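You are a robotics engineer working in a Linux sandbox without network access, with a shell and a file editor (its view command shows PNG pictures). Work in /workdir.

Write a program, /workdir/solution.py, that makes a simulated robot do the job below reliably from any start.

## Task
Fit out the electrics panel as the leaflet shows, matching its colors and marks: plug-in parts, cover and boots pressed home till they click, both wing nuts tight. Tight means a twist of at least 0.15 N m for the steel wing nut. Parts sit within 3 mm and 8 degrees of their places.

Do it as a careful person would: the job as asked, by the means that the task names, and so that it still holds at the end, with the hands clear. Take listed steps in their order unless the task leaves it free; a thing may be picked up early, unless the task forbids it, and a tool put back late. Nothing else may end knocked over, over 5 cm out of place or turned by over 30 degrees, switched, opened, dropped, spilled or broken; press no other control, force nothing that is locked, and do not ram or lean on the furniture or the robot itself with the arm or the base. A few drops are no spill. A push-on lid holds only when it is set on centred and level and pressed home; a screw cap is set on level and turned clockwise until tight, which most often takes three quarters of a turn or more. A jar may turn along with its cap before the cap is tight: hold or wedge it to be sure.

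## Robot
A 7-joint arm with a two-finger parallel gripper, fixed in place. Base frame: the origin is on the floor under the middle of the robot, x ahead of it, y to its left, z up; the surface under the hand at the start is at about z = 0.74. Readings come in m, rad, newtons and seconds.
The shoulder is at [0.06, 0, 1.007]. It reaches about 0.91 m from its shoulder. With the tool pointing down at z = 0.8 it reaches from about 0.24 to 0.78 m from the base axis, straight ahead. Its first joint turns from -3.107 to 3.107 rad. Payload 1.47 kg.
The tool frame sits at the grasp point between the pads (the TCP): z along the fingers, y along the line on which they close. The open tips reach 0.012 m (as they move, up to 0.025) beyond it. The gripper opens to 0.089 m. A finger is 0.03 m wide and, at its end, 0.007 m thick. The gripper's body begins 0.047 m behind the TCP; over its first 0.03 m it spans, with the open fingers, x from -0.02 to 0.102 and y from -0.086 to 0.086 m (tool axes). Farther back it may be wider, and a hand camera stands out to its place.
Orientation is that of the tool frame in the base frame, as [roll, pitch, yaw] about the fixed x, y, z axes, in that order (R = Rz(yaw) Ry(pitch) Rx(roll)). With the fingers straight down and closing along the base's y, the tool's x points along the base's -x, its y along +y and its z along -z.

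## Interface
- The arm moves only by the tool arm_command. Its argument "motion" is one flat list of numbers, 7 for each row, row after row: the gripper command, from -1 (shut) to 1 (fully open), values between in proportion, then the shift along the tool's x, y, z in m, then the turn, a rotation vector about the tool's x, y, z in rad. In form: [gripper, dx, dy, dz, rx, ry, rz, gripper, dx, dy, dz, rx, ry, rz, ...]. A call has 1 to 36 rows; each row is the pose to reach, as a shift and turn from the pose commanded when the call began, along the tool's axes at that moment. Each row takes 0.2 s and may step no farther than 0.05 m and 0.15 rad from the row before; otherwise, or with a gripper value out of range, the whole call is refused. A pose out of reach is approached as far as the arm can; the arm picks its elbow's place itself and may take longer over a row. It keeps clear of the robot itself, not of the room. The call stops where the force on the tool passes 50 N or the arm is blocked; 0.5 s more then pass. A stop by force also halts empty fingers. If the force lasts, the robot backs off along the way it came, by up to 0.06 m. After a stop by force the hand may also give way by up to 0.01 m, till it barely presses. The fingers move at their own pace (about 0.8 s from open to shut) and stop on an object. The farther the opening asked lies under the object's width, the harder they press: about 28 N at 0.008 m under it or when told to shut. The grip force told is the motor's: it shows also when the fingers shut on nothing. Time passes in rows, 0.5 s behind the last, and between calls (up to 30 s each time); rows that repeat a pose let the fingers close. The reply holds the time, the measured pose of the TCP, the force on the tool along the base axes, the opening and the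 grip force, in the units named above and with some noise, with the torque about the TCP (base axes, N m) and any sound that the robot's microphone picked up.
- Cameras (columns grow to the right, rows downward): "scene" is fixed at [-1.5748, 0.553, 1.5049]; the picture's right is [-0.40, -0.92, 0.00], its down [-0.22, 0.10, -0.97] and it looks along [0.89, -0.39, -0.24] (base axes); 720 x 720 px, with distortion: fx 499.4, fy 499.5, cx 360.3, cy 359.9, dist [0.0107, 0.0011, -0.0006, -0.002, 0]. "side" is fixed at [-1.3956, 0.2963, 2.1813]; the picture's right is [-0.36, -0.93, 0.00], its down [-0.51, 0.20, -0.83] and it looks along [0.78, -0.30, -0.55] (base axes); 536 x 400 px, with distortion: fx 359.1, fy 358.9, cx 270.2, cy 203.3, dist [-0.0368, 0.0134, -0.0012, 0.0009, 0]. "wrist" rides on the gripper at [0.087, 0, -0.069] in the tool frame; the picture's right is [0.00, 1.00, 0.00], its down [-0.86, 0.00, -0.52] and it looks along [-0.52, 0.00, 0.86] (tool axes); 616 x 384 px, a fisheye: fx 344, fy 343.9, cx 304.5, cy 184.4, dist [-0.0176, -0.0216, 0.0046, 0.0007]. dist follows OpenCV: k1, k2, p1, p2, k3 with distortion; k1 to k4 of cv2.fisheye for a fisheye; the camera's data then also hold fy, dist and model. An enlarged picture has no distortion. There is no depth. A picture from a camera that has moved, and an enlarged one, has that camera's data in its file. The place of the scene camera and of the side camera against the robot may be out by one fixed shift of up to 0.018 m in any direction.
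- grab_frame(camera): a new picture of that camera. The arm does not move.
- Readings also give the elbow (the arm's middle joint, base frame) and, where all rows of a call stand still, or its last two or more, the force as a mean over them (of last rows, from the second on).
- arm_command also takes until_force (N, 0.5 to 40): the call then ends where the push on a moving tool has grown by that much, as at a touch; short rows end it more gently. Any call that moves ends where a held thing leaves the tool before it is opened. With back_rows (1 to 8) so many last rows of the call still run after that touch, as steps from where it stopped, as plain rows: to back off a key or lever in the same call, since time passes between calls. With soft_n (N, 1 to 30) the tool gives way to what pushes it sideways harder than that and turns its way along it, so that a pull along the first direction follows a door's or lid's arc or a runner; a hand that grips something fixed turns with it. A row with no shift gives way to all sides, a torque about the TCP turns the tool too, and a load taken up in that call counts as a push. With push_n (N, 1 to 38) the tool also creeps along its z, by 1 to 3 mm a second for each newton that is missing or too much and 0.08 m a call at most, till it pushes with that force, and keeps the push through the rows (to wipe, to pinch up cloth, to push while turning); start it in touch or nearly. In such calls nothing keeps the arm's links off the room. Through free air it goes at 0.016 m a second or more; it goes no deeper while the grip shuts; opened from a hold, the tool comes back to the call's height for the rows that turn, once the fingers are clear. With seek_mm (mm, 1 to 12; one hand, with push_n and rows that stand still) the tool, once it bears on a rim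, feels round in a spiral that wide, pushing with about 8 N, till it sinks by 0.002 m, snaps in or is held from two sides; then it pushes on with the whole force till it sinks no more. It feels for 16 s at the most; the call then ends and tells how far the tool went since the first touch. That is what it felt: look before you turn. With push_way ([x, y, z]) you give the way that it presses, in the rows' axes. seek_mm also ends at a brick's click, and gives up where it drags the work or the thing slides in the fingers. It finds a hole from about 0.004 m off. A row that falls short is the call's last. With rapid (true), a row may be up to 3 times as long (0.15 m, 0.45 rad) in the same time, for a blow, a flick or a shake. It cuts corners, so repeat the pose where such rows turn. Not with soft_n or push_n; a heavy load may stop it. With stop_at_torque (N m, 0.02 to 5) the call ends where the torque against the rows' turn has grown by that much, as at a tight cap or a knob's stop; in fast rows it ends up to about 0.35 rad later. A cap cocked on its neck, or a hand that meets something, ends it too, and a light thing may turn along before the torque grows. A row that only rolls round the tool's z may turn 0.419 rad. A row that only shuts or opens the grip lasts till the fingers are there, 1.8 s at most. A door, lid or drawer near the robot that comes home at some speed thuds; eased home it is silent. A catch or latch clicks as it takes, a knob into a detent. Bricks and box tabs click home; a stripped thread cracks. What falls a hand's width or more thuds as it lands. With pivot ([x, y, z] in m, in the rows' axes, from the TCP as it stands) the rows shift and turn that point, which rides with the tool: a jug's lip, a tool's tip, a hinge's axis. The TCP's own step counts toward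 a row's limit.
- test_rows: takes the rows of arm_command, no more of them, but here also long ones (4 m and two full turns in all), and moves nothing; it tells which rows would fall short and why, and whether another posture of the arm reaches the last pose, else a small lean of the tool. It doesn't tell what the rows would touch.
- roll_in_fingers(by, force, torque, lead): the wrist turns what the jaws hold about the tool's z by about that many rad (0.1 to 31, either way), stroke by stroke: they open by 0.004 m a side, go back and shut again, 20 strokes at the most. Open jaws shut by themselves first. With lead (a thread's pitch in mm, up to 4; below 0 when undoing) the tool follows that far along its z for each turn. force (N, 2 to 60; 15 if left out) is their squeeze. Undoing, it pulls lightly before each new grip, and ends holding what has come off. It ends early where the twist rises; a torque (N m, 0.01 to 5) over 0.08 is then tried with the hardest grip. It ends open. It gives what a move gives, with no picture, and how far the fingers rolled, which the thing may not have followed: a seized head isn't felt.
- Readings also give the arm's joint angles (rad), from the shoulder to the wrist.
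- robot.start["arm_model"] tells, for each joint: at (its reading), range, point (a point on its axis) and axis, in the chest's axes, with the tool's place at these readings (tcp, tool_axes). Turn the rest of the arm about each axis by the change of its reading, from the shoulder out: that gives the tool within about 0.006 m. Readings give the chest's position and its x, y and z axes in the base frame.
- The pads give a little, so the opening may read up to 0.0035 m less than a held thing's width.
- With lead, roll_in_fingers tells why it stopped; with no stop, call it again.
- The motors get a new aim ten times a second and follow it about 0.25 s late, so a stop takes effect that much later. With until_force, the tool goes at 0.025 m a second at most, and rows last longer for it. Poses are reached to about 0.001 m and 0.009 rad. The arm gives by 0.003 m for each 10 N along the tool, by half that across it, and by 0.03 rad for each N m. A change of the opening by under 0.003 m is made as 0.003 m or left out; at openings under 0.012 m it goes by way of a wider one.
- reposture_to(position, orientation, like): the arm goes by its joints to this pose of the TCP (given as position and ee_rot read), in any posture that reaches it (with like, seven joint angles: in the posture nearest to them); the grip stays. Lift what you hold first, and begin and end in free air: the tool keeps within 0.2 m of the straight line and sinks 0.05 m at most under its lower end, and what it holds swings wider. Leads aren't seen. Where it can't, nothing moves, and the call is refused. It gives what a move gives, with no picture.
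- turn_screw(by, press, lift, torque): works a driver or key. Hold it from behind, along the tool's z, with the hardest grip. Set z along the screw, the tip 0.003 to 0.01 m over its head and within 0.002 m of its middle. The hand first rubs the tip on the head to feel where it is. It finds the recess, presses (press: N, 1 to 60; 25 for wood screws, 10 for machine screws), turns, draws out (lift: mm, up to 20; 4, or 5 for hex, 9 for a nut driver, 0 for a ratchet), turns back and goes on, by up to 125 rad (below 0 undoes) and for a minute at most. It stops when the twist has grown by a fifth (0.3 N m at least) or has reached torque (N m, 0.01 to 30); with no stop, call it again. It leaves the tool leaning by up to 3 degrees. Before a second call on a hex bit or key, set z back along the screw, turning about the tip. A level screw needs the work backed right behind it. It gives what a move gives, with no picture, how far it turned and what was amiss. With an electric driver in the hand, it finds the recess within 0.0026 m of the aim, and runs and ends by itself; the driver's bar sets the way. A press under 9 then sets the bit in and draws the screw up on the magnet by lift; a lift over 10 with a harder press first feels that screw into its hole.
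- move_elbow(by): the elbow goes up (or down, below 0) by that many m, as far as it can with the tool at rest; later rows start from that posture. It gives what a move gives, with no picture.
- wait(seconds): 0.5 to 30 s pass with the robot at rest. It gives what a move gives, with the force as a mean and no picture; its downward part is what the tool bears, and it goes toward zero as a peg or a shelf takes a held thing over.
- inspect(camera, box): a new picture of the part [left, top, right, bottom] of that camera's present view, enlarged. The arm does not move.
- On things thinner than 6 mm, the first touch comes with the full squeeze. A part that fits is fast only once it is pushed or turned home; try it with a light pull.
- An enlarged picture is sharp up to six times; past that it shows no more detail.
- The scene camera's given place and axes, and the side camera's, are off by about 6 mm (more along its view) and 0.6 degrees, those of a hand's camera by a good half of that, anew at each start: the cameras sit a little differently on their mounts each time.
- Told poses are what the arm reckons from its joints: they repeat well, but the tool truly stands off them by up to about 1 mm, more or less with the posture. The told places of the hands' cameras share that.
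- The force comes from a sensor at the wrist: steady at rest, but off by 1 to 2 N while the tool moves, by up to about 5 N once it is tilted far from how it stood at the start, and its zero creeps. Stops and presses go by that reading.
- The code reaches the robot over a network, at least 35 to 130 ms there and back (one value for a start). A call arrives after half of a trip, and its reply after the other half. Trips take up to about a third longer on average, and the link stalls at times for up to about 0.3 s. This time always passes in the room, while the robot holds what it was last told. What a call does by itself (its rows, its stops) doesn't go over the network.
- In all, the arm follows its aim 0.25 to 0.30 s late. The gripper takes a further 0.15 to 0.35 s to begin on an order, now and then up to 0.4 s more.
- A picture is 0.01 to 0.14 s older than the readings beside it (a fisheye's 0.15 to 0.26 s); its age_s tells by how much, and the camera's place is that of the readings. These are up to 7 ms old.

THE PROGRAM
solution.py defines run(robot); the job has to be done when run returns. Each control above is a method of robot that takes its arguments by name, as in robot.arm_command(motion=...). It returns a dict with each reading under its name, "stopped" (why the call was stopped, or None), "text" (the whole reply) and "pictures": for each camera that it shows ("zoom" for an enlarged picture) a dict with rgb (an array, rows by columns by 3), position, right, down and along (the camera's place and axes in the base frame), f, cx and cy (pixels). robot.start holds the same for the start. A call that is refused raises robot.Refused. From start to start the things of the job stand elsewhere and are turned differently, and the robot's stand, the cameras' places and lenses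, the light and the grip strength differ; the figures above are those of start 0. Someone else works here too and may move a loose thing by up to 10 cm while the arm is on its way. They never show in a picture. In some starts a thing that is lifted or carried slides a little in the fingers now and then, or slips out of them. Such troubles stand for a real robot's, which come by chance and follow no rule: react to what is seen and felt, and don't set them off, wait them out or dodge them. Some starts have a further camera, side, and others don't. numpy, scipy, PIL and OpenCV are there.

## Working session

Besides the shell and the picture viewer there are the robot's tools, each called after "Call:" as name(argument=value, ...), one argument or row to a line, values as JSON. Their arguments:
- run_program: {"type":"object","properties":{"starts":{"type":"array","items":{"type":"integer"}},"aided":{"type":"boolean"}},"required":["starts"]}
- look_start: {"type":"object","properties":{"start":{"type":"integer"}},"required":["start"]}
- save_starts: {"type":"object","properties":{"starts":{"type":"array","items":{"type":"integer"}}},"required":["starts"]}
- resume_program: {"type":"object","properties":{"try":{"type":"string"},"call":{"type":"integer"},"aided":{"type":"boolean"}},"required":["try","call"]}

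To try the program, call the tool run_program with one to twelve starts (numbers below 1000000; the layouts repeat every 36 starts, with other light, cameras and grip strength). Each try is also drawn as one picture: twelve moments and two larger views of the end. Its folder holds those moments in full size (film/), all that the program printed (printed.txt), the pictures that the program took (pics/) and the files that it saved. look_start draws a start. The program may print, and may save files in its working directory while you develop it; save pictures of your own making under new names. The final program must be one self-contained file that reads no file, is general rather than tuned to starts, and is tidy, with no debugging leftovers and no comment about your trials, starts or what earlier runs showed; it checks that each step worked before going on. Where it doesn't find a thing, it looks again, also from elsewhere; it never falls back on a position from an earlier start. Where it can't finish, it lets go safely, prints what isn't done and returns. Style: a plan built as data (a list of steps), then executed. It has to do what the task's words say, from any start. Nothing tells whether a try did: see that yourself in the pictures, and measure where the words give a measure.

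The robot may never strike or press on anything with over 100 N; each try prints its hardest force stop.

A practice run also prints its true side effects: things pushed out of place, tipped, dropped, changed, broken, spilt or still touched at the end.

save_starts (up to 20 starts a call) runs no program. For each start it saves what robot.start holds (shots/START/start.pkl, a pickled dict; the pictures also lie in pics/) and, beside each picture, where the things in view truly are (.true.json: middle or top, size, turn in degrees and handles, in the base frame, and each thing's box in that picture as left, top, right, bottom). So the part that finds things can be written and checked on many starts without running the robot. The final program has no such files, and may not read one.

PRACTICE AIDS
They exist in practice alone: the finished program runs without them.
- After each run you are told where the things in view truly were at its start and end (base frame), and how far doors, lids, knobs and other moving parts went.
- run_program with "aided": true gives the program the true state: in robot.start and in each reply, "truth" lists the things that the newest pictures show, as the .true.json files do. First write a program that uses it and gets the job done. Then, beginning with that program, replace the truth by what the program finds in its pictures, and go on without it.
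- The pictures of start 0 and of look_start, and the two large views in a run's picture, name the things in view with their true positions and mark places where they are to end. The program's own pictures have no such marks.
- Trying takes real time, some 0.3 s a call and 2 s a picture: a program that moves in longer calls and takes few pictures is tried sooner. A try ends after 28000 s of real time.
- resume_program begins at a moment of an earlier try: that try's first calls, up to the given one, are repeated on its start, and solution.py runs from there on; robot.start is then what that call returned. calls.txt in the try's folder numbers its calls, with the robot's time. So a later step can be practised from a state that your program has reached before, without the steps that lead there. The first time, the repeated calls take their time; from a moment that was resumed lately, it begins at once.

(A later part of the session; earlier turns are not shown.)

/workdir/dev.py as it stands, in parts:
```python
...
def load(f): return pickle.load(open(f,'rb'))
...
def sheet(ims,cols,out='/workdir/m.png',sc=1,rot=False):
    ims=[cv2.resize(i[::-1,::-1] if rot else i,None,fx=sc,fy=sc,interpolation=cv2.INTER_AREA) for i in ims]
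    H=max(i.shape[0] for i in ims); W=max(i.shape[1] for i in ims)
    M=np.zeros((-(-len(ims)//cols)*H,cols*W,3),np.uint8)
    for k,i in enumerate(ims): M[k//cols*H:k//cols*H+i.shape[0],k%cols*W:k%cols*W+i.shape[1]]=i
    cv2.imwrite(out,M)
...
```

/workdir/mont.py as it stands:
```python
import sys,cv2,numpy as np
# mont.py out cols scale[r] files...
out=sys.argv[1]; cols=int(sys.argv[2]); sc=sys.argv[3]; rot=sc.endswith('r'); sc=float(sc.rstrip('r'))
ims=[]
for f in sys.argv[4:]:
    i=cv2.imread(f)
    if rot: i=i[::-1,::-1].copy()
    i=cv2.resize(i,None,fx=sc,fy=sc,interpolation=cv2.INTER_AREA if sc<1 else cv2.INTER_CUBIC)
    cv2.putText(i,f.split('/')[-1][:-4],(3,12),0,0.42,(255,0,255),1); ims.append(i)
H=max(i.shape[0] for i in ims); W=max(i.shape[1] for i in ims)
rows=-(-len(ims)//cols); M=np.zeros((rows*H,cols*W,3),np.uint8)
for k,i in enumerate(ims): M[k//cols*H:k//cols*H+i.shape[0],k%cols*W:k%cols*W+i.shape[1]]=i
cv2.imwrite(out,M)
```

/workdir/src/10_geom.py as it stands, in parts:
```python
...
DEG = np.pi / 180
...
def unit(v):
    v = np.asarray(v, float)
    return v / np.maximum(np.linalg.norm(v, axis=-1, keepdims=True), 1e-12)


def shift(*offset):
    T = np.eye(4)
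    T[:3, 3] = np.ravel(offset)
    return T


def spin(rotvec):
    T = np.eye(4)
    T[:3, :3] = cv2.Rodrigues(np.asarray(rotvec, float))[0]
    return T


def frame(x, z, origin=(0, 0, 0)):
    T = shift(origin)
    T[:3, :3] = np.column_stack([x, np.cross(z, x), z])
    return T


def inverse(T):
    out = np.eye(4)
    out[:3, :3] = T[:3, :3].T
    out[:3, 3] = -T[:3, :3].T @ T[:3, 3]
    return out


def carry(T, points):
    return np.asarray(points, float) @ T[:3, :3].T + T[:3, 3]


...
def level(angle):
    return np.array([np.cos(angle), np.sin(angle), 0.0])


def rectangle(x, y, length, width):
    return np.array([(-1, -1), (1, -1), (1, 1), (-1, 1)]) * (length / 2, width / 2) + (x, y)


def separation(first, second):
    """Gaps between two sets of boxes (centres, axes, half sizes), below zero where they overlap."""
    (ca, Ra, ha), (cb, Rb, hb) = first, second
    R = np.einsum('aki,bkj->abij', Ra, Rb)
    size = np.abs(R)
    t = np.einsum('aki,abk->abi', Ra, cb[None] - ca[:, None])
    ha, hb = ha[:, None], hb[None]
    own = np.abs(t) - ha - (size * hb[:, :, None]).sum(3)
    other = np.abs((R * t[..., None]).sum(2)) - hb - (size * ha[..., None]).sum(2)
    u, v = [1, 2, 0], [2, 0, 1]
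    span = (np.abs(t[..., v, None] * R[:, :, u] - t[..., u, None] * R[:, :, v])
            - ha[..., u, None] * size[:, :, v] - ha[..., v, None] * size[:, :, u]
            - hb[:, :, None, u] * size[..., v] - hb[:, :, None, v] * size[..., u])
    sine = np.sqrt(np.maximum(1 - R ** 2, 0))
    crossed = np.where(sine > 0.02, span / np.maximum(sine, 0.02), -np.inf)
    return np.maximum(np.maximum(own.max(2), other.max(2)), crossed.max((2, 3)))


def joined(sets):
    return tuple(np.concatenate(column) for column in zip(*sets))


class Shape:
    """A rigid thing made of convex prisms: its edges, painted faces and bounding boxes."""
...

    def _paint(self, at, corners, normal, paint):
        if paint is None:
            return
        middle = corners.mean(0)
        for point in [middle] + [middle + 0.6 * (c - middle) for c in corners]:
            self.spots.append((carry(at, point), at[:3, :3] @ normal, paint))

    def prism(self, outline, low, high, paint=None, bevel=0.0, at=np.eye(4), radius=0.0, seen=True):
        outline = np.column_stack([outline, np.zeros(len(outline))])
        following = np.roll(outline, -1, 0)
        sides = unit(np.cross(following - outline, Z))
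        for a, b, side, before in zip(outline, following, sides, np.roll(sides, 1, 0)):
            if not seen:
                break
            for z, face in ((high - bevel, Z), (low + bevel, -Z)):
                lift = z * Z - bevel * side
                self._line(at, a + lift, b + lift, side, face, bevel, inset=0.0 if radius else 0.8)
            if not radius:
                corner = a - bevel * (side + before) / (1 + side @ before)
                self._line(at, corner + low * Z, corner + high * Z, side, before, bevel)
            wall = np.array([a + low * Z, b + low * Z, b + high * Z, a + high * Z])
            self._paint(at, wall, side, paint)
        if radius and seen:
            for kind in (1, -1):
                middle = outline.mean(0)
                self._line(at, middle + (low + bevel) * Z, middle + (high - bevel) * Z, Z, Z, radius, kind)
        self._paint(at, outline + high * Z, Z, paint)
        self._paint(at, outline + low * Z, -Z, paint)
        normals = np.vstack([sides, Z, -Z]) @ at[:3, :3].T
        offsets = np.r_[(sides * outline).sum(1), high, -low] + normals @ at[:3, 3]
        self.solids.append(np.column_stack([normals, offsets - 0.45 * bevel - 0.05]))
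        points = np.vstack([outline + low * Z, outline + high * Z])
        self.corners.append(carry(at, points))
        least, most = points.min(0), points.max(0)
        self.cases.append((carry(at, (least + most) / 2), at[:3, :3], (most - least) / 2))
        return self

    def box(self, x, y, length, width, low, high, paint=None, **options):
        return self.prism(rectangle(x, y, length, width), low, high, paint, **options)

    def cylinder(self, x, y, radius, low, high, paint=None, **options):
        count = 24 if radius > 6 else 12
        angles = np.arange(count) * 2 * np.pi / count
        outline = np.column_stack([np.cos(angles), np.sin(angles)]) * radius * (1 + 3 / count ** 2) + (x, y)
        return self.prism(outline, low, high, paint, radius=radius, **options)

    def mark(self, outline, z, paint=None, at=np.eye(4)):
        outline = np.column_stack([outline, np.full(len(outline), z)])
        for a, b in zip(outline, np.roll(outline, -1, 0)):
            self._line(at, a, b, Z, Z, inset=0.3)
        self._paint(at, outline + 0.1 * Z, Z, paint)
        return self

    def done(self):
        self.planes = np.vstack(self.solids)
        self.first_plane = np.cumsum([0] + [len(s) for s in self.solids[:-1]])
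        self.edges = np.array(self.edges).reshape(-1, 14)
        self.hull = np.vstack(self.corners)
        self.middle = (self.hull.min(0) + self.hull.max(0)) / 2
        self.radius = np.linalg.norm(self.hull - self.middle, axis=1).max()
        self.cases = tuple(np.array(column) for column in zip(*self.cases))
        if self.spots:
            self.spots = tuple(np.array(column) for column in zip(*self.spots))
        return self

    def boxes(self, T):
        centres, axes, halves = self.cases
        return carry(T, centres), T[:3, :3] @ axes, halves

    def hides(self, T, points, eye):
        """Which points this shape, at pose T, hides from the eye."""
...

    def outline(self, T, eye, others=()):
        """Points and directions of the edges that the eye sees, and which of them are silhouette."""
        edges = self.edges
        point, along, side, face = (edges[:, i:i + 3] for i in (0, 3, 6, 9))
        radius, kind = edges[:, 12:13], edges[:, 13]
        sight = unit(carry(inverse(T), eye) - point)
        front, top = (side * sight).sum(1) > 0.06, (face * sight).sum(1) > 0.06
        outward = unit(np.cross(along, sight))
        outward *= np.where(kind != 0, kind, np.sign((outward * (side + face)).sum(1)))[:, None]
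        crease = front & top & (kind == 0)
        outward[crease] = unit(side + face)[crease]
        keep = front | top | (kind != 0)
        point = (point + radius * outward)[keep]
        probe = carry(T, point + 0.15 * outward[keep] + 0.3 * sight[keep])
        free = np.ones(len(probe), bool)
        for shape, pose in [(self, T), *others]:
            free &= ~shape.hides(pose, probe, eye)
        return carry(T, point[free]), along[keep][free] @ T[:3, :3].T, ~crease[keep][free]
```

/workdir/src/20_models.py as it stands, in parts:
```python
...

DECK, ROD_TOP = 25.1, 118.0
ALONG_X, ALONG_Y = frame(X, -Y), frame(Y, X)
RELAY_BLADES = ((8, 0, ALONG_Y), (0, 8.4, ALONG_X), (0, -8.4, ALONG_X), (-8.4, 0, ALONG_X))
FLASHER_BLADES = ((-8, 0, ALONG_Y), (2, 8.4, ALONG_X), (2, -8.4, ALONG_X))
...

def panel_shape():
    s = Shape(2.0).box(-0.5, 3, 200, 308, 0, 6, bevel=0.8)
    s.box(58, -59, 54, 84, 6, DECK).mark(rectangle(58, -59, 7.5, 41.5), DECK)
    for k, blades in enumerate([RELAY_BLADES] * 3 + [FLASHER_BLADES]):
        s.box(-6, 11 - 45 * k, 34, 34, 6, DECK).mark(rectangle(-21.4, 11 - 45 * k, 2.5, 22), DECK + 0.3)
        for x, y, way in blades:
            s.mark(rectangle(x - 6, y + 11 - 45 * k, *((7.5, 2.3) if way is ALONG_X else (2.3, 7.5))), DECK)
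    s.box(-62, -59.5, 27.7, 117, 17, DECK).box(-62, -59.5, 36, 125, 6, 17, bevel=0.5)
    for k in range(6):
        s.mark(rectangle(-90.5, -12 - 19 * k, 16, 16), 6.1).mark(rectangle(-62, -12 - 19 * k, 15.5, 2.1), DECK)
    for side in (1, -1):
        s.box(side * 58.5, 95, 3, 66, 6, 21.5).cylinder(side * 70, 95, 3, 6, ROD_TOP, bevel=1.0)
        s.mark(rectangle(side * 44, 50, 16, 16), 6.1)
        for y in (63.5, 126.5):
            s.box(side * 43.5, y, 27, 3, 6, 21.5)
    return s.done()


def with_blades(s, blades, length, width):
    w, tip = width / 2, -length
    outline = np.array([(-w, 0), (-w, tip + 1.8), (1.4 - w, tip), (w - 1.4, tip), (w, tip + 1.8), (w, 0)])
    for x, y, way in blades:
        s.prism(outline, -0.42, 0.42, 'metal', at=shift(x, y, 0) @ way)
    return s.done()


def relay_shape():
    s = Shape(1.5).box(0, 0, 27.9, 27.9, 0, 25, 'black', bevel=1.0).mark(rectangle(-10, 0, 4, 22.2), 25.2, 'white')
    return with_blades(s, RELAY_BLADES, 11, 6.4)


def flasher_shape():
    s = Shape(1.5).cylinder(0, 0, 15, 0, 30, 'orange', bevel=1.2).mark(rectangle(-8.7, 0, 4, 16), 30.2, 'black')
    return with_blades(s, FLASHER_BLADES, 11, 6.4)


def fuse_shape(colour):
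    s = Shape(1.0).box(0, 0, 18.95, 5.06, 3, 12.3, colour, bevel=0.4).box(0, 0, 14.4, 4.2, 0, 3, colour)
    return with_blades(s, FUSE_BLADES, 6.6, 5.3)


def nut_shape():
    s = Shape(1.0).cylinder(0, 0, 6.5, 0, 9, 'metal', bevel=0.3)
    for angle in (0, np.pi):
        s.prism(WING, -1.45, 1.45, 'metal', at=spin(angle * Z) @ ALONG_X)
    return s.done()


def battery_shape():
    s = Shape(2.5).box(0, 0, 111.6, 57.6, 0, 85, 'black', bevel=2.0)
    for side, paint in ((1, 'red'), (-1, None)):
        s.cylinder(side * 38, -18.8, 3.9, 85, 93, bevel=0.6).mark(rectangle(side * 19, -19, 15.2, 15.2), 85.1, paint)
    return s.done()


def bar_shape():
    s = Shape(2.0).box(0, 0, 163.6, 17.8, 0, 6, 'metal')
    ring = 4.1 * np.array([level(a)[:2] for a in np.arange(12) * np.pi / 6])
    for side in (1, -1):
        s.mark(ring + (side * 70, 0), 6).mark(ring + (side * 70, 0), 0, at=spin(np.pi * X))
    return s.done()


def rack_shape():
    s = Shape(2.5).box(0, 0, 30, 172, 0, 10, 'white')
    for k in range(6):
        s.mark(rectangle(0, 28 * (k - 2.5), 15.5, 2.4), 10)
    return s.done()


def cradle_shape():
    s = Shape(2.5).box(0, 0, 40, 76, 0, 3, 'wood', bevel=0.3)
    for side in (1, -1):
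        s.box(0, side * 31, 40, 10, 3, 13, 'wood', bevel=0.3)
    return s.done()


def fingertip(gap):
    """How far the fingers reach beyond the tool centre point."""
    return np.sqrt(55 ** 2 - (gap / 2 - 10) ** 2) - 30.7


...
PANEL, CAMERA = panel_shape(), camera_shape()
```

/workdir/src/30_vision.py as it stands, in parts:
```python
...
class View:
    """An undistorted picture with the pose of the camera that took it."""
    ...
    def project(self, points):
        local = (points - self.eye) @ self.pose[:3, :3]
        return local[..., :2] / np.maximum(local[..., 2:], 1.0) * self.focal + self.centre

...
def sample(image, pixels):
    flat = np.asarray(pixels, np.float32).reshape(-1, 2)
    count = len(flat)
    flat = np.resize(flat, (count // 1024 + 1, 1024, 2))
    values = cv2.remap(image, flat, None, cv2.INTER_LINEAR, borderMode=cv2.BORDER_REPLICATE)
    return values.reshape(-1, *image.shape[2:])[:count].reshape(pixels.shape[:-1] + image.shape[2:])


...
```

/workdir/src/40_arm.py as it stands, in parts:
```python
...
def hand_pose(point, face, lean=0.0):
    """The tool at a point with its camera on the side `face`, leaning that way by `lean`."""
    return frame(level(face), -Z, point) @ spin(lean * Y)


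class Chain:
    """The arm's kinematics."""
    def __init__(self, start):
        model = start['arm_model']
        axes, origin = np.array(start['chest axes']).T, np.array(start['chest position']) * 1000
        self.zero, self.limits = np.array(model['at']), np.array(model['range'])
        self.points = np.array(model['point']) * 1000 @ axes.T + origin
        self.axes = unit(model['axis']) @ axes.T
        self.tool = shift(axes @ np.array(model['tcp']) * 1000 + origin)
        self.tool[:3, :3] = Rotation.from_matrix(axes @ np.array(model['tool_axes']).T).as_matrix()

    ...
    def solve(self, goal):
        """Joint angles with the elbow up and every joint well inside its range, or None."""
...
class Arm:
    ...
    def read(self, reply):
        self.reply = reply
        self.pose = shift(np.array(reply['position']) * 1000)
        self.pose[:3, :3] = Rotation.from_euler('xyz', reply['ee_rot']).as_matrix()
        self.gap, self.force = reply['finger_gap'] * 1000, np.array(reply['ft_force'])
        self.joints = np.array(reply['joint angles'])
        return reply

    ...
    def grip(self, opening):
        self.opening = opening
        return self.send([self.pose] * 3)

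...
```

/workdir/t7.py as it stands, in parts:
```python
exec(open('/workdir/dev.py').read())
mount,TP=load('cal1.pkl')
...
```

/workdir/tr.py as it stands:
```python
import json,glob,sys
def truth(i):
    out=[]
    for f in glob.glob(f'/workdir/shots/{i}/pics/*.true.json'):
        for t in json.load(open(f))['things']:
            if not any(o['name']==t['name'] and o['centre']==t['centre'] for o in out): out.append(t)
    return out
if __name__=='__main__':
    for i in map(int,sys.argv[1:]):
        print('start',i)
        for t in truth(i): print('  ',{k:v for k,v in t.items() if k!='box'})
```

View /workdir/m.png

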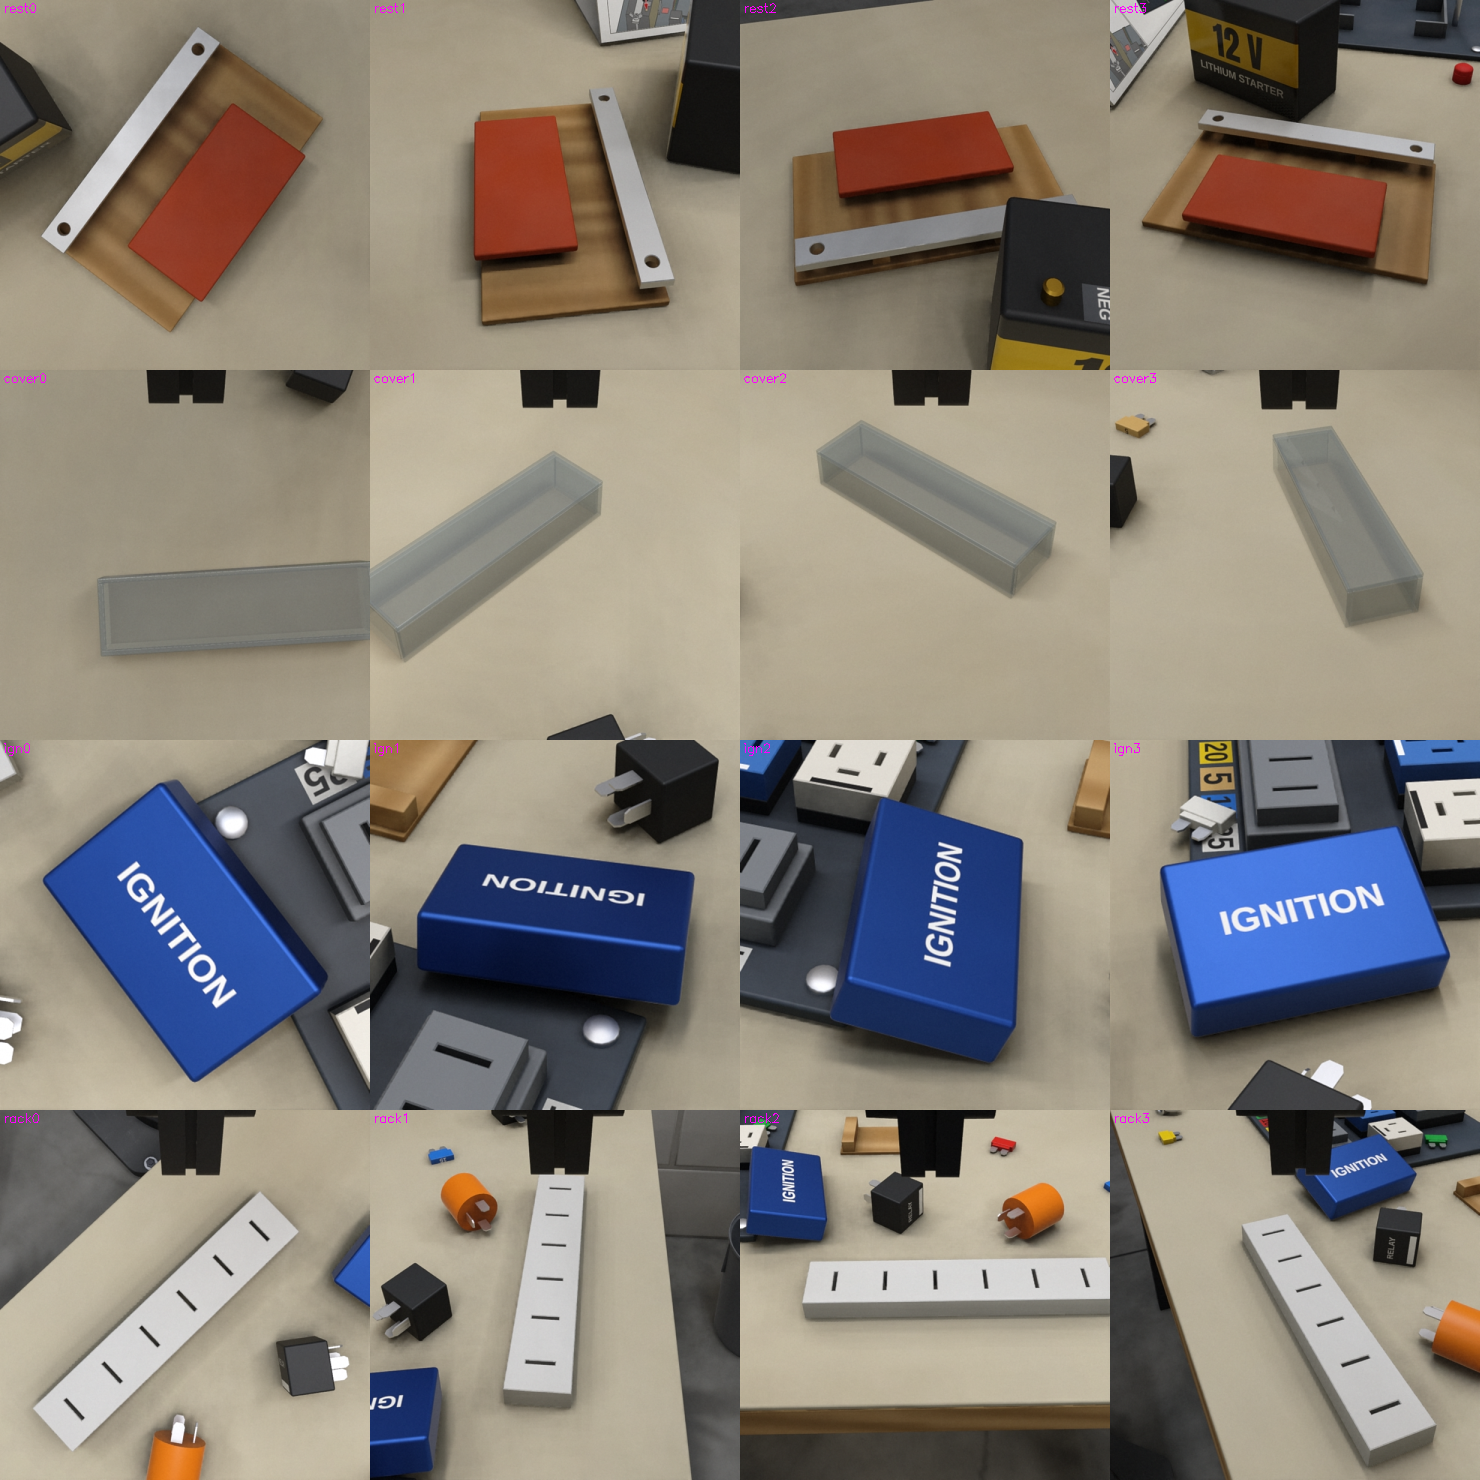

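```bash
cd /workdir && ls runs/003_start1 runs/004_start1 runs/005_start1 runs/006_start1 pics | tr '\n' ' ' | cut -c1-1500; cat runs/004_start1/solution.py | tail -30
```

```text
pics:  runs/003_start1: pics  runs/004_start1: calls.txt film film.png pics printed.txt solution.py w0.pkl w0.png w1.pkl w1.png z1.pkl z1.png  runs/005_start1: calls.txt film film.png pics printed.txt solution.py w0.pkl w0.png z0.pkl z0.png z1.pkl z1.png z10.pkl z10.png z11.pkl z11.png z2.pkl z2.png z3.pkl z3.png z4.pkl z4.png z5.pkl z5.png z6.pkl z6.png z7.pkl z7.png z8.pkl z8.png z9.pkl z9.png  runs/006_start1: c01.pkl c01.png c02.pkl c02.png c03.pkl c03.png c04.pkl c04.png c05.pkl c05.png c06.pkl c06.png c07.pkl c07.png c08.pkl c08.png c09.pkl c09.png c10.pkl c10.png c11.pkl c11.png c12.pkl c12.png c13.pkl c13.png calls.txt film film.png pics printed.txt solution.py 
def Ry(a): return Rot.from_euler('y',a).as_matrix()
class Arm:
    def __init__(s,robot):
        s.r=robot; s.take(robot.start); s.g=1.0; s.n=0
    def take(s,o):
        s.o=o; s.p=np.array(o['position']); s.R=Rot.from_euler('xyz',o['ee_rot']).as_matrix(); return o
    def go(s,p=None,R=None,g=None,step=0.04,turn=0.12,hold=0,**kw):
        p=s.p if p is None else np.array(p,float); R=s.R if R is None else R
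        if g is not None: s.g=g
        while True:
            d=s.R.T@(p-s.p); w=Rot.from_matrix(s.R.T@R).as_rotvec()
            n=max(1,int(np.ceil(max(np.linalg.norm(d)/step,np.linalg.norm(w)/turn))))
            m=min(n,34)
            rows=[[s.g,*(d*i/n),*(w*i/n)] for i in range(1,m+1)]
            if m==n: rows+=[rows[-1]]*hold
            o=s.take(s.r.arm_command(motion=[float(x) for r in rows for x in r],**kw))
            if m==n or o['stopped']: return o
    def save(s,o,name,cam='wrist'):
        P=o['pictures'][cam]; pickle.dump(dict(P,truth=o.get('truth'),tcp=s.p,R=s.R),open(name+'.pkl','wb'))
        cv2.imwrite(name+'.png',np.asarray(P['rgb'])[:,:,::-1])
def run(robot):
    a=Arm(robot)
    print(robot.start.get('truth'))
    o=a.go([0.58,-0.02,1.10],down(0)@Ry(-0.25))
    print(o['text'], list(o['pictures']))
    o=robot.grab_frame(camera='wrist'); print(o['text']); a.save(o,'w0')
    o=a.go([0.58,-0.02,1.10],down(0)@Ry(0.25))
    o=robot.grab_frame(camera='wrist'); a.save(o,'w1')
    o=robot.inspect(camera='wrist',box=[200,60,500,260]); print(o['text']); a.save(o,'z1','zoom')
    print({k:(v if k!='rgb' else v.shape) for k,v in o['pictures']['zoom'].items()})
```

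```bash
cd /workdir && python3 mont.py m.png 4 0.5r runs/005_start1/z{0,1,2,3,4,5,6,7,8,9,10,11}.png
```

```text
(no output)
```

View /workdir/m.png

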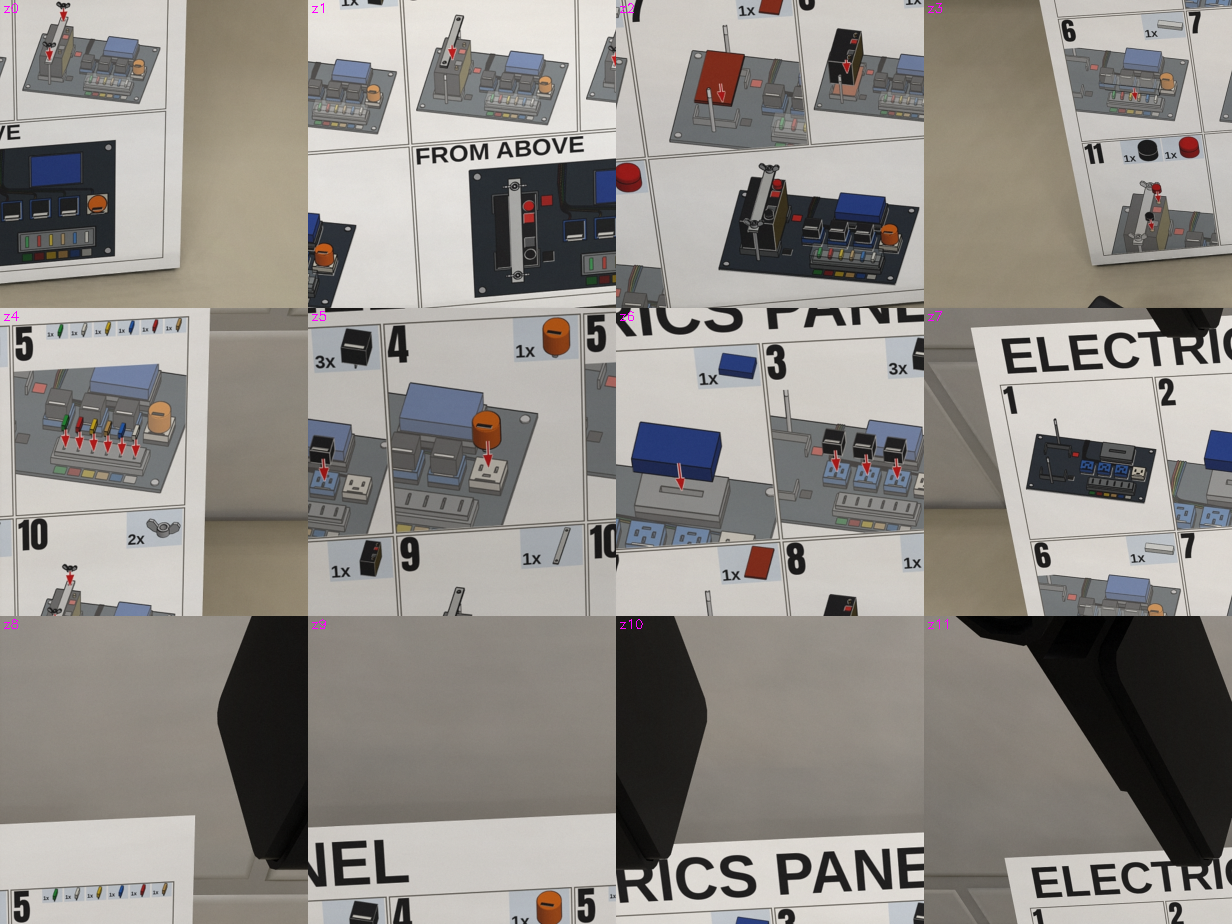

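```bash
cd /workdir && cat > t8.py <<'E'
from tr import truth
import numpy as np
for i in range(36):
    T=truth(i); P=np.array([t['centre'] for t in T])*1000
    r=np.hypot(P[:,0],P[:,1]); h=np.degrees(np.arctan2(P[:,1],P[:,0]))
    odd=[(t['name'][:12],t['tilt'],round(t['foot_top_z'][0]*1000-740)) for t in T if (t['tilt'] not in (0,90,89,91)) or (t['tilt']==0 and any(k in t['name'] for k in('fuse','relay','nut','flash')) and 'cover' not in t['name']) or (t['foot_top_z'][0]>0.7475 and 'pad' not in t['name'] and 'bar' not in t['name'])]
    print(i,len(T),'r %d-%d h %d..%d z %d'%(r.min(),r.max(),h.min(),h.max(),min(t['foot_top_z'][0] for t in T)*1000),odd)
E
python3 t8.py
```

```text
0 16 r 361-766 h 4..79 z 740 []
1 16 r 294-657 h -54..50 z 740 []
2 16 r 375-811 h -6..81 z 740 []
3 16 r 436-845 h -3..82 z 740 []
4 16 r 404-777 h -1..94 z 733 [('ignition uni', 21, -7)]
5 16 r 403-846 h 2..80 z 740 [('red fuse', 180, 0), ('relay', 92, 0)]
6 16 r 339-675 h -53..54 z 740 []
7 16 r 355-725 h -6..94 z 740 []
8 16 r 358-729 h 3..84 z 740 []
9 16 r 256-710 h -50..49 z 740 []
10 16 r 427-813 h -6..77 z 740 [('beige fuse', 106, 0)]
11 16 r 445-896 h 4..72 z 740 []
12 14 r 405-829 h 16..93 z 736 []
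13 16 r 351-778 h -12..79 z 740 []
14 16 r 441-786 h 5..100 z 740 []
15 16 r 352-758 h 0..79 z 740 []
16 16 r 352-715 h 0..81 z 740 []
17 16 r 402-756 h 0..88 z 740 []
18 16 r 359-823 h -14..81 z 740 []
19 16 r 345-777 h 0..88 z 740 [('relay', 92, 0)]
20 16 r 392-747 h 7..86 z 740 []
21 16 r 435-830 h 3..89 z 740 []
22 16 r 316-755 h -41..55 z 740 []
23 16 r 324-807 h -36..54 z 736 []
24 16 r 383-806 h 0..92 z 740 []
25 16 r 390-806 h -45..43 z 740 []
26 16 r 424-786 h -7..80 z 740 []
27 16 r 392-857 h -7..80 z 739 [('white fuse', 85, -1)]
28 16 r 434-878 h -8..81 z 736 []
29 16 r 308-715 h -38..54 z 736 [('relay', 92, 0)]
30 14 r 372-866 h 7..80 z 740 []
31 16 r 320-695 h -39..46 z 740 []
32 16 r 364-847 h -9..83 z 740 []
33 16 r 338-737 h -2..80 z 740 []
34 16 r 371-822 h -6..89 z 740 []
35 16 r 304-772 h -56..32 z 740 []
```

```bash
cd /workdir && cat > t8.py <<'E'
from tr import truth
import numpy as np,pickle
exec(open('/workdir/dev.py').read())
for i in range(36):
    T=truth(i); s=pickle.load(open(f'shots/{i}/start.pkl','rb'))
    far=[(t['name'].replace(' terminal','').replace('steel wing ',''),int(np.hypot(*t['centre'][:2])*1000),int((t['yaw']-np.degrees(np.arctan2(t['centre'][1],t['centre'][0]))+180)%360-180)) for t in T if np.hypot(*t['centre'][:2])>0.775]
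    if far: print(i,round(s['chest position'][2],3),far)
c=Chain(s)
print(c.points,c.axes,c.zero)
for lean in (0,10,20,30,40,50):
    print(lean,[r for r in range(700,1000,10) if c.solve(hand_pose((r,0,765),0,0)@spin(-lean*DEG*Y)) is not None][-1:])
E
python3 t8.py
```

```text
2 1.007 [('blue fuse', 811, 113)]
3 1.007 [('nut', 845, -132), ('blue fuse', 777, 71), ('flasher', 792, -42)]
4 1.007 [('relay', 777, -55)]
5 1.007 [('relay', 846, 40), ('flasher', 833, -120)]
10 1.007 [('red boot', 801, -18), ('relay', 813, -36)]
11 1.007 [('relay', 784, 53), ('relay', 896, -167), ('fuse cover', 834, -72)]
12 1.007 [('battery pad', 814, -138), ('fuse cover', 829, -165)]
13 1.007 [('green fuse', 778, 106)]
14 1.007 [('battery pad', 786, -124)]
18 1.007 [('relay', 823, 47)]
19 1.007 [('relay', 777, -179)]
21 1.007 [('relay', 830, 47)]
23 1.007 [('blue fuse', 807, 109)]
24 1.007 [('relay', 806, 5)]
25 1.007 [('black boot', 806, 111)]
26 1.007 [('nut', 781, 83), ('green fuse', 786, 0), ('flasher', 775, -156)]
27 1.007 [('relay', 811, -95), ('ignition unit', 857, 59)]
28 1.007 [('relay', 828, 121), ('relay', 878, 103)]
30 1.007 [('fuse cover', 866, -175)]
32 1.007 [('ignition unit', 847, 36)]
34 1.007 [('relay', 822, -25)]
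[[  60.1     0.02 1006.9 ]
 [  60.1     0.02 1006.9 ]
 [  70.      4.13 1299.7 ]
 [ 114.89   31.35 1297.8 ]
 [ 408.42  208.16 1374.5 ]
 [ 408.42  208.16 1374.5 ]
 [ 473.5   247.49 1277.5 ]] [[ 0.    0.    1.  ]
 [-0.39  0.92  0.  ]
 [ 0.03  0.01  1.  ]
 [-0.52  0.86  0.01]
 [ 0.86  0.52 -0.  ]
 [-0.52  0.86 -0.  ]
 [ 0.    0.   -1.  ]] [ 0.4   0.04  0.15  1.54 -0.01  1.57 -2.6 ]
0 [780]
10 [740]
20 []
30 []
40 []
50 []
```

```bash
cd /workdir && python3 - <<'E'
import re
s=open('src/10_geom.py').read()
a=s.index('def separation'); b=s.index('def joined')
s=s[:a]+'''def clearance(first, second, moves=np.zeros((1, 3)), horizon=4.0):
    """The least gap between two sets of boxes (centres, axes, half sizes) for each move of the first set."""
    (ca, Ra, ha), (cb, Rb, hb) = first, second
    ea, eb = ((np.abs(R) * h[:, None]).sum(2) for R, h in ((Ra, ha), (Rb, hb)))
    middle, span = (moves.max(0) + moves.min(0)) / 2, np.ptp(moves, axis=0) / 2
    i, j = np.nonzero((np.abs(cb - ca[:, None] - middle) - ea[:, None] - eb - span < horizon).all(2))
    if not len(i):
        return np.full(len(moves), horizon)
    A, B = Ra[i].transpose(0, 2, 1), Rb[j].transpose(0, 2, 1)
    crossed = unit(np.cross(A[:, :, None], B[:, None]).reshape(-1, 9, 3) + 1e-9)
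    axes = np.concatenate([A, B, crossed], 1)
    reach = (np.abs(axes @ Ra[i]) * ha[i, None]).sum(2) + (np.abs(axes @ Rb[j]) * hb[j, None]).sum(2)
    offset = (axes * (cb[j] - ca[i])[:, None]).sum(2)
    return np.minimum((np.abs(offset[..., None] - axes @ moves.T) - reach[..., None]).max(1).min(0), horizon)


'''+s[b:]
s=s.replace('''    def boxes(self, T):
        centres, axes, halves = self.cases
        return carry(T, centres), T[:3, :3] @ axes, halves
''','''    def boxes(self, T, margin=0.0):
        centres, axes, halves = self.cases
        return carry(T, centres), T[:3, :3] @ axes, halves + margin
''')
open('src/10_geom.py','w').write(s)
s=open('src/20_models.py').read()
s=s.replace('25.1, 118.0','25.1, 111.0')
open('src/20_models.py','w').write(s)
E
cat > t9.py <<'E'
exec(open('/workdir/dev.py').read())
ims=[]
for i in range(36):
    s=load(f'shots/{i}/start.pkl'); P=s['pictures']['wrist']
    ims.append(np.asarray(P['rgb'])[:,:,::-1])
sheet(ims,6,sc=0.42)
E
python3 t9.py
```

```text
(no output)
```

View /workdir/m.png

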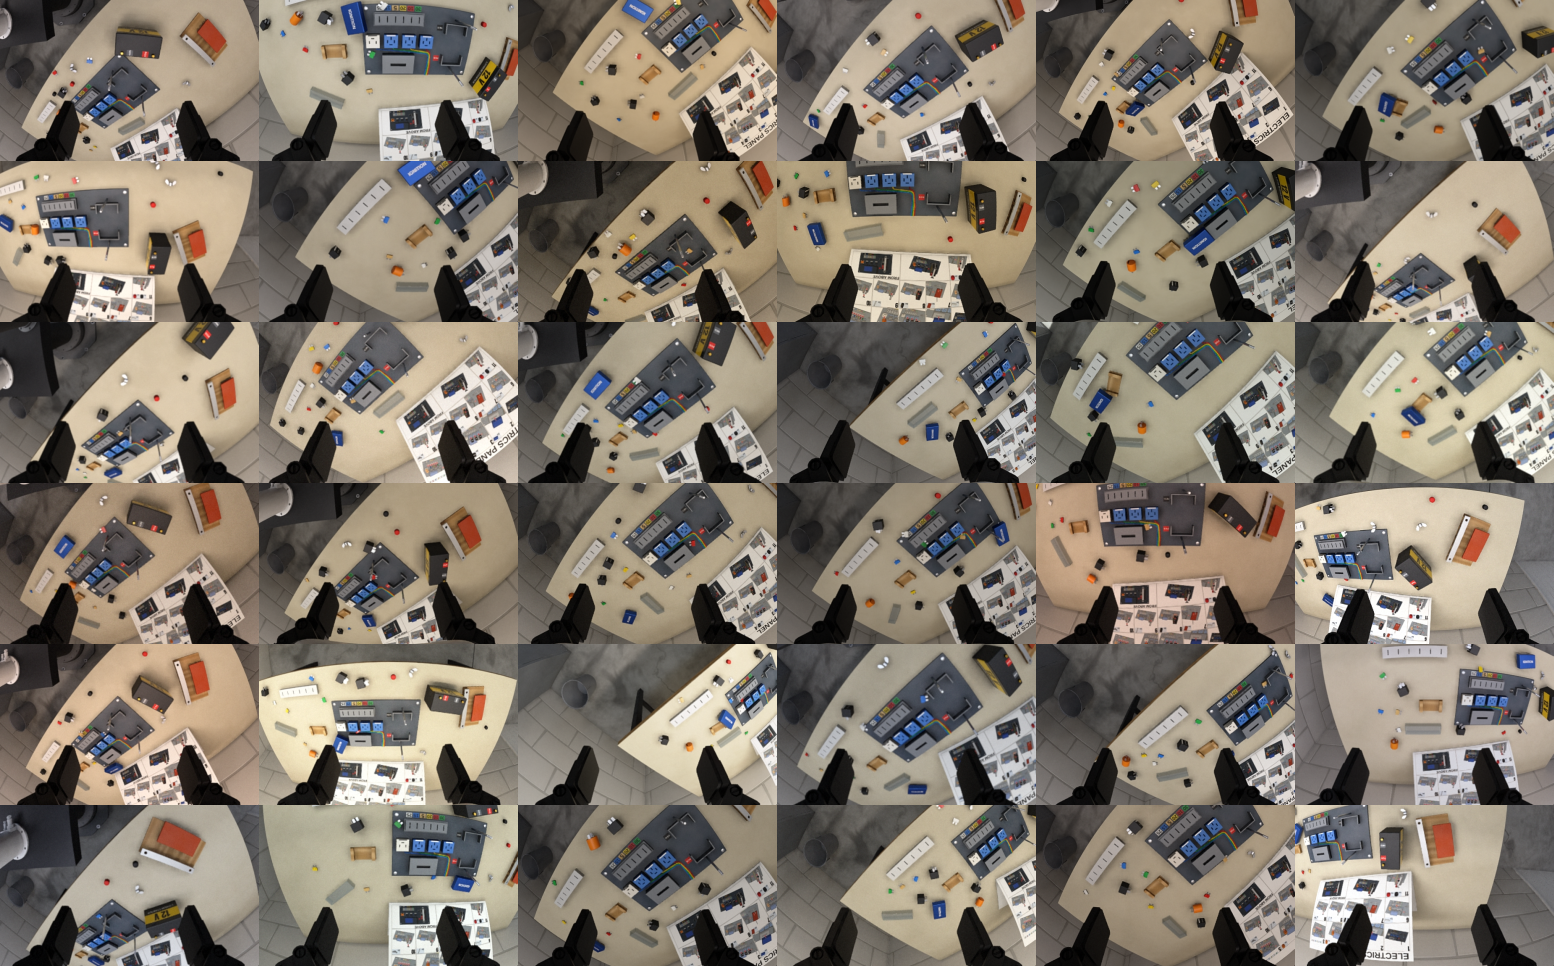

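```bash
cd /workdir && python3 - <<'E'
s=open('src/10_geom.py').read()
a=s.index('    def _paint'); b=s.index('    def prism')
s=s[:a]+'''    def _paint(self, at, corners, normal, paint):
        if paint is None:
            return
        middle = corners.mean(0)
        area = np.linalg.norm(np.cross(corners, np.roll(corners, -1, 0)).sum(0)) / 2
        points = [middle] + [middle + 0.62 * (c - middle) for c in corners[::1 + len(corners) // 7]]
        for point in points:
            self.spots.append((carry(at, point), at[:3, :3] @ normal, area ** 0.7 / len(points), paint))

'''+s[b:]
s=s.replace('''        self._paint(at, outline + 0.1 * Z, Z, paint)
''','''        low, high = np.sort(carry(at, [outline.min(0) - 0.5, outline.max(0) + 0.5]), axis=0)
        self.spots = [spot for spot in self.spots if (spot[0] < low).any() or (spot[0] > high).any()]
        self._paint(at, outline + 0.1 * Z, Z, paint)
''')
s=s.replace('''        if self.spots:
            self.spots = tuple(np.array(column) for column in zip(*self.spots))
''','''        self.spots = tuple(np.array(column) for column in zip(*self.spots))
''')
a=s.index('    def outline(')
s=s[:a]+'''    def unhidden(self, T, points, eye, others):
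        free = ~self.hides(T, points, eye)
        middle = carry(T, self.middle)
        for shape, pose in others:
            centre = carry(pose, shape.middle)
            if np.linalg.norm(np.cross(centre - eye, unit(middle - eye))) < shape.radius + self.radius:
                free &= ~shape.hides(pose, points, eye)
        return free

    def faces(self, T, eye, others=()):
        """Painted points that the eye sees, with their weights and paints."""
        point, normal, weight, paint = self.spots
        facing = (normal * unit(carry(inverse(T), eye) - point)).sum(1)
        keep = np.flatnonzero(facing > 0.2)
        keep = keep[self.unhidden(T, carry(T, point + 0.2 * normal)[keep], eye, others)]
        return carry(T, point[keep]), (weight * facing)[keep], paint[keep]

'''+s[a:]
s=s.replace('''        free = np.ones(len(probe), bool)
        for shape, pose in [(self, T), *others]:
            free &= ~shape.hides(pose, probe, eye)
''','''        free = self.unhidden(T, probe, eye, others)
''')
open('src/10_geom.py','w').write(s)

s=open('src/20_models.py').read()
a=s.index('def panel_shape'); b=s.index('def with_blades')
s=s[:a]+'''def panel_shape():
    s = Shape(2.0).box(-0.5, 3, 200, 308, 0, 6, bevel=0.8)
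    for x, y in ((0, 95), (0, 143), (80, 25), (-85, 25), (70, -132), (-45, -143)):
        s.patch(rectangle(x, y, 30, 24), 6, 'slate')
    s.box(58, -59, 54, 84, 6, DECK).mark(rectangle(58, -59, 7.5, 41.5), DECK)
    for k, (blades, paint) in enumerate([(RELAY_BLADES, 'blue')] * 3 + [(FLASHER_BLADES, 'white')]):
        s.box(-6, 11 - 45 * k, 34, 34, 6, DECK).mark(rectangle(-21.4, 11 - 45 * k, 2.5, 22), DECK + 0.3)
        s.patch(rectangle(-6, 11 - 45 * k, 34, 40), DECK, paint)
        for x, y, way in blades:
            s.mark(rectangle(x - 6, y + 11 - 45 * k, *((7.5, 2.3) if way is ALONG_X else (2.3, 7.5))), DECK)
    s.box(-62, -59.5, 27.7, 117, 17, DECK).box(-62, -59.5, 36, 125, 6, 17, bevel=0.5)
    for k in range(6):
        s.mark(rectangle(-90.5, -12 - 19 * k, 16, 16), 6.1).mark(rectangle(-62, -12 - 19 * k, 15.5, 2.1), DECK)
    for side in (1, -1):
        s.box(side * 58.5, 95, 3, 66, 6, 21.5).cylinder(side * 70, 95, 3, 6, ROD_TOP, bevel=1.0)
        s.mark(rectangle(side * 44, 50, 16, 16), 6.1)
        for y in (63.5, 126.5):
            s.box(side * 43.5, y, 27, 3, 6, 21.5)
    return s.done()


'''+s[b:]
s=s.replace('''def battery_shape''','''def ignition_shape():
    return Shape(2.5).box(0, 0, 50, 78, 0, 20, 'blue', bevel=1.5).box(0, 0, 6, 40, -8, 0, seen=False).done()


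def battery_shape''')
s=s.replace('''def fingertip''','''def rest_shape():
    s = Shape(3.0).box(0, 0, 100, 170, 0, 3, 'wood')
    return s.box(25, 0, 40, 90, 3, 14.5, seen=False).box(-41, 0, 10, 120, 3, 14.5, seen=False).done()


def fingertip''')
open('src/20_models.py','w').write(s)
s=open('src/10_geom.py').read()
s=s.replace('''    def done(self):''','''    def patch(self, outline, z, paint):
        self._paint(np.eye(4), np.column_stack([outline, np.full(len(outline), z)]), Z, paint)
        return self

    def done(self):''')
open('src/10_geom.py','w').write(s)
E
cat > src/25_kinds.py <<'E'


class Grip:
    """One way for the jaws to stand to a part, with the shifts at which the pads still cover it well."""

    def __init__(self, shape, face, size, width, share, turn):
        self.shape, self.size, self.width, self.share, self.turn = shape, size, width, share, turn
        self.tips = face @ spin(turn * Y)
        self.base = self.tips @ shift(0, 0, -fingertip(width))

    @functools.cached_property
    def shifts(self):
        """Shifts of the tool along its own axes, and how poor the hold is at each."""
        grid = np.array([(x, 0, z) for x in np.arange(-18, 19, 1.5) for z in np.arange(-6, 22)])
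        steps = np.linspace(-1, 1, 9)
        patch = carry(spin(-self.turn * Y), [(u * self.size[0], 0, v * self.size[1]) for u in steps for v in steps])
        x, z = grid[:, :1], grid[:, 2:]
        covered = ((np.abs(patch[:, 0] - x) < 14.5) & (np.abs(patch[:, 2] - z + 18.7) < 18.3)).mean(1)
        hull = carry(inverse(self.tips), self.shape.hull)
        wide = hull[np.abs(hull[:, 1]) > self.width / 2 + 0.6]
        good = (covered >= self.share * covered.max()) & ~((np.abs(wide[:, 0] - x) < 16) & (wide[:, 2] < z + 1)).any(1)
        return grid[good], (2 * (1 - covered / covered.max()) + 0.01 * np.abs(grid).sum(1))[good]


def across(angles, width, length, low, high, lean=180, share=0.5, cost=0.0):
    """Holds on a part's sides: the pads are to cover this length, between these heights."""
    return [(frame(level(angle * DEG), -Z, (0, 0, (low + high) / 2)), (length / 2, (high - low) / 2), width,
             lean, share, cost) for angle in angles]


def endwise(angles, low, high, length, depth):
    """Holds from a part's top to its foot, good only for fetching it."""
    return [(frame(np.cross(side * Z, level(angle * DEG)), level(angle * DEG), (0, 0, (low + high) / 2)),
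             (length / 2, depth / 2), high - low, 70, 0.7, 3.0) for angle in angles for side in (1, -1)]


def on_sides(count, among=None):
    return [spin(90 * DEG * X) @ spin(2 * np.pi * k / count * Z) for k in range(among or count)]


class Kind:
    """A sort of thing: its shape and chief paint, how it may lie and where the jaws may take it."""

    def __init__(self, shape, paint, rests, holds=(), turns=1, edge=3.5):
        self.shape, self.paint, self.holds, self.turns, self.edge = shape, paint, holds, turns, edge
        self.rests = [shift(-carry(R, shape.middle) * (1, 1, 0) - carry(R, shape.hull)[:, 2].min() * Z) @ R
                      for R in rests]

    @functools.cached_property
    def grips(self):
        """All grips, with their costs and the tool's axes in the part's frame."""
        found = [(Grip(self.shape, face, size, width, share, turn * DEG), cost)
                 for face, size, width, lean, share, cost in self.holds
                 for turn in range(-170, 181, 10) if abs(turn) <= lean]
        grips, costs = zip(*found)
        return grips, np.array(costs), np.array([grip.base[:3, :3] for grip in grips])

    def twins(self, T):
        return [T @ spin(2 * np.pi * k / self.turns * Z) for k in range(self.turns)]


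UPRIGHT, FLIPPED = [np.eye(4)], [spin(np.pi * X)]
OVER_X, OVER_Y, ALL_ROUND = (90, 270), (0, 180), range(0, 360, 15)


def fuse_kind(colour):
    holds = across(OVER_X, 18.95, 4.6, 3.3, 12) + across(OVER_Y, 5.06, 18, 3.3, 12) + endwise(OVER_X, -6.6, 12.3, 12, 2)
    return Kind(fuse_shape(colour), colour, on_sides(4, 2) + FLIPPED, holds, turns=2)


def boot_kind(colour):
    return Kind(Shape(1.0).cylinder(0, 0, 8, 0, 15, colour, bevel=2.0).done(), colour, UPRIGHT + on_sides(1),
                across(ALL_ROUND, 16, 6, 3, 13), turns=24)


KINDS = {
    'panel': Kind(PANEL, 'slate', UPRIGHT),
    'battery': Kind(battery_shape(), 'black', UPRIGHT, across(OVER_Y, 57.6, 30, 56, 82, lean=30, share=0.8)),
    'pad': Kind(Shape(2.5).box(0, 0, 111, 57, 0, 6, 'rust', bevel=1.0).done(), 'rust', UPRIGHT,
                across(OVER_Y, 57, 30, 0.5, 5.5, lean=20), turns=2),
    'bar': Kind(bar_shape(), 'metal', UPRIGHT, across(OVER_Y, 17.8, 30, 0.5, 5.5, lean=20), turns=2),
    'ignition unit': Kind(ignition_shape(), 'blue', [spin(19 * DEG * Y)] + UPRIGHT + FLIPPED,
                          across(OVER_X, 50, 30, 2, 18, lean=60) + across(OVER_Y, 78, 30, 2, 18), turns=2),
    'cover': Kind(Shape(2.5).box(0, 0, 34, 123, 0, 23.4, 'clear', bevel=0.5).done(), 'clear', UPRIGHT,
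                  across(OVER_X, 34, 30, 6, 22, lean=40), turns=2, edge=1.2),
    'flasher': Kind(flasher_shape(), 'orange', on_sides(12) + UPRIGHT + FLIPPED,
                    across(ALL_ROUND, 30, 8, 2, 28) + endwise(range(0, 360, 30), -11, 30, 20, 20)),
    'relay': Kind(relay_shape(), 'black', on_sides(4) + UPRIGHT + FLIPPED,
                  across(OVER_X + OVER_Y, 27.9, 26, 1, 24) + endwise(OVER_X + OVER_Y, -11, 25, 20, 20)),
    'wing nut': Kind(nut_shape(), 'metal', on_sides(1) + UPRIGHT,
                     across(OVER_X, 33.6, 5, 10, 16, share=0.95) + across(OVER_Y, 2.9, 28, 10, 16, lean=0)
                     + endwise(OVER_X, 0, 16.8, 26, 3), turns=2),
    'red boot': boot_kind('red'),
    'black boot': boot_kind('black'),
    'rest': Kind(rest_shape(), 'wood', UPRIGHT, turns=2),
    'rack': Kind(rack_shape(), 'white', UPRIGHT, turns=2),
    'cradle': Kind(cradle_shape(), 'wood', UPRIGHT, turns=2),
    **{f'{colour} fuse': fuse_kind(colour) for colour in ('green', 'red', 'yellow', 'beige', 'blue', 'white')},
}
E
cat > t9.py <<'E'
exec(open('/workdir/dev.py').read())
from tr import truth
def undist(P,f=300,W=760,H=420):
    K=np.array([[P['f'],0,P['cx']],[0,P.get('fy',P['f']),P['cy']],[0,0,1.]]); N=np.array([[f,0,W/2],[0,f,H/2],[0,0,1.]])
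    m=cv2.fisheye.initUndistortRectifyMap(K,np.array(P['dist'],float),np.eye(3),N,(W,H),cv2.CV_32FC1)
    return dict(P,rgb=cv2.remap(np.asarray(P['rgb']),*m,cv2.INTER_CUBIC),f=f,cx=W/2,cy=H/2)
if __name__=='__main__':
  C={}
  for i in range(36):
    s=load(f'shots/{i}/start.pkl'); v=View(undist(s['pictures']['wrist']))
    T=truth(i); P=np.array([t['centre'] for t in T])*1000; P[:,2]=740
    px=v.project((P[:,None]+30*np.array([level(a) for a in range(6)])).reshape(-1,3)); px=px[v.holds(px)]
    tab=np.median(sample(v.rgb,px),0)
    if i%4==0: print(i,tab)
    for t in T:
        p=np.array(t['centre'])*1000; p[2]=t['foot_top_z'][1]*1000-2; q=v.project(p[None])
        if v.holds(q)[0] and q[0,1]<260: C.setdefault(t['name'],[]).append(sample(v.rgb,q)[0]/tab)
  for k,c in C.items(): print(k,len(c),np.median(c,0))
E
python3 t9.py
```

```text
0 [163.54 135.84 121.18]
4 [170.17 151.38 123.54]
8 [168.27 146.59 113.51]
12 [184.63 148.25 128.26]
16 [128.17 124.09 106.44]
20 [170.5  156.03 130.31]
24 [188.48 149.3  134.94]
28 [170.5  160.61 141.53]
32 [142.47 132.84 114.92]
battery pad 14 [1.   0.45 0.28]
small battery 16 [0.33 0.34 0.4 ]
hold-down bar 20 [0.94 0.97 1.12]
steel wing nut 30 [0.93 0.98 1.08]
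red terminal boot 18 [1.09 0.32 0.33]
black terminal boot 18 [0.28 0.29 0.32]
red fuse 23 [1.04 0.44 0.44]
blue fuse 22 [0.38 0.68 1.27]
relay 57 [0.32 0.34 0.39]
pad rest 4 [1.05 0.62 0.34]
beige fuse 26 [1.06 0.92 0.69]
white fuse 23 [1.15 1.22 1.37]
green fuse 18 [0.29 0.92 0.49]
yellow fuse 14 [1.17 1.09 0.39]
flasher 2 [1.33 0.83 0.46]
ignition unit 1 [0.89 1.11 1.52]
```

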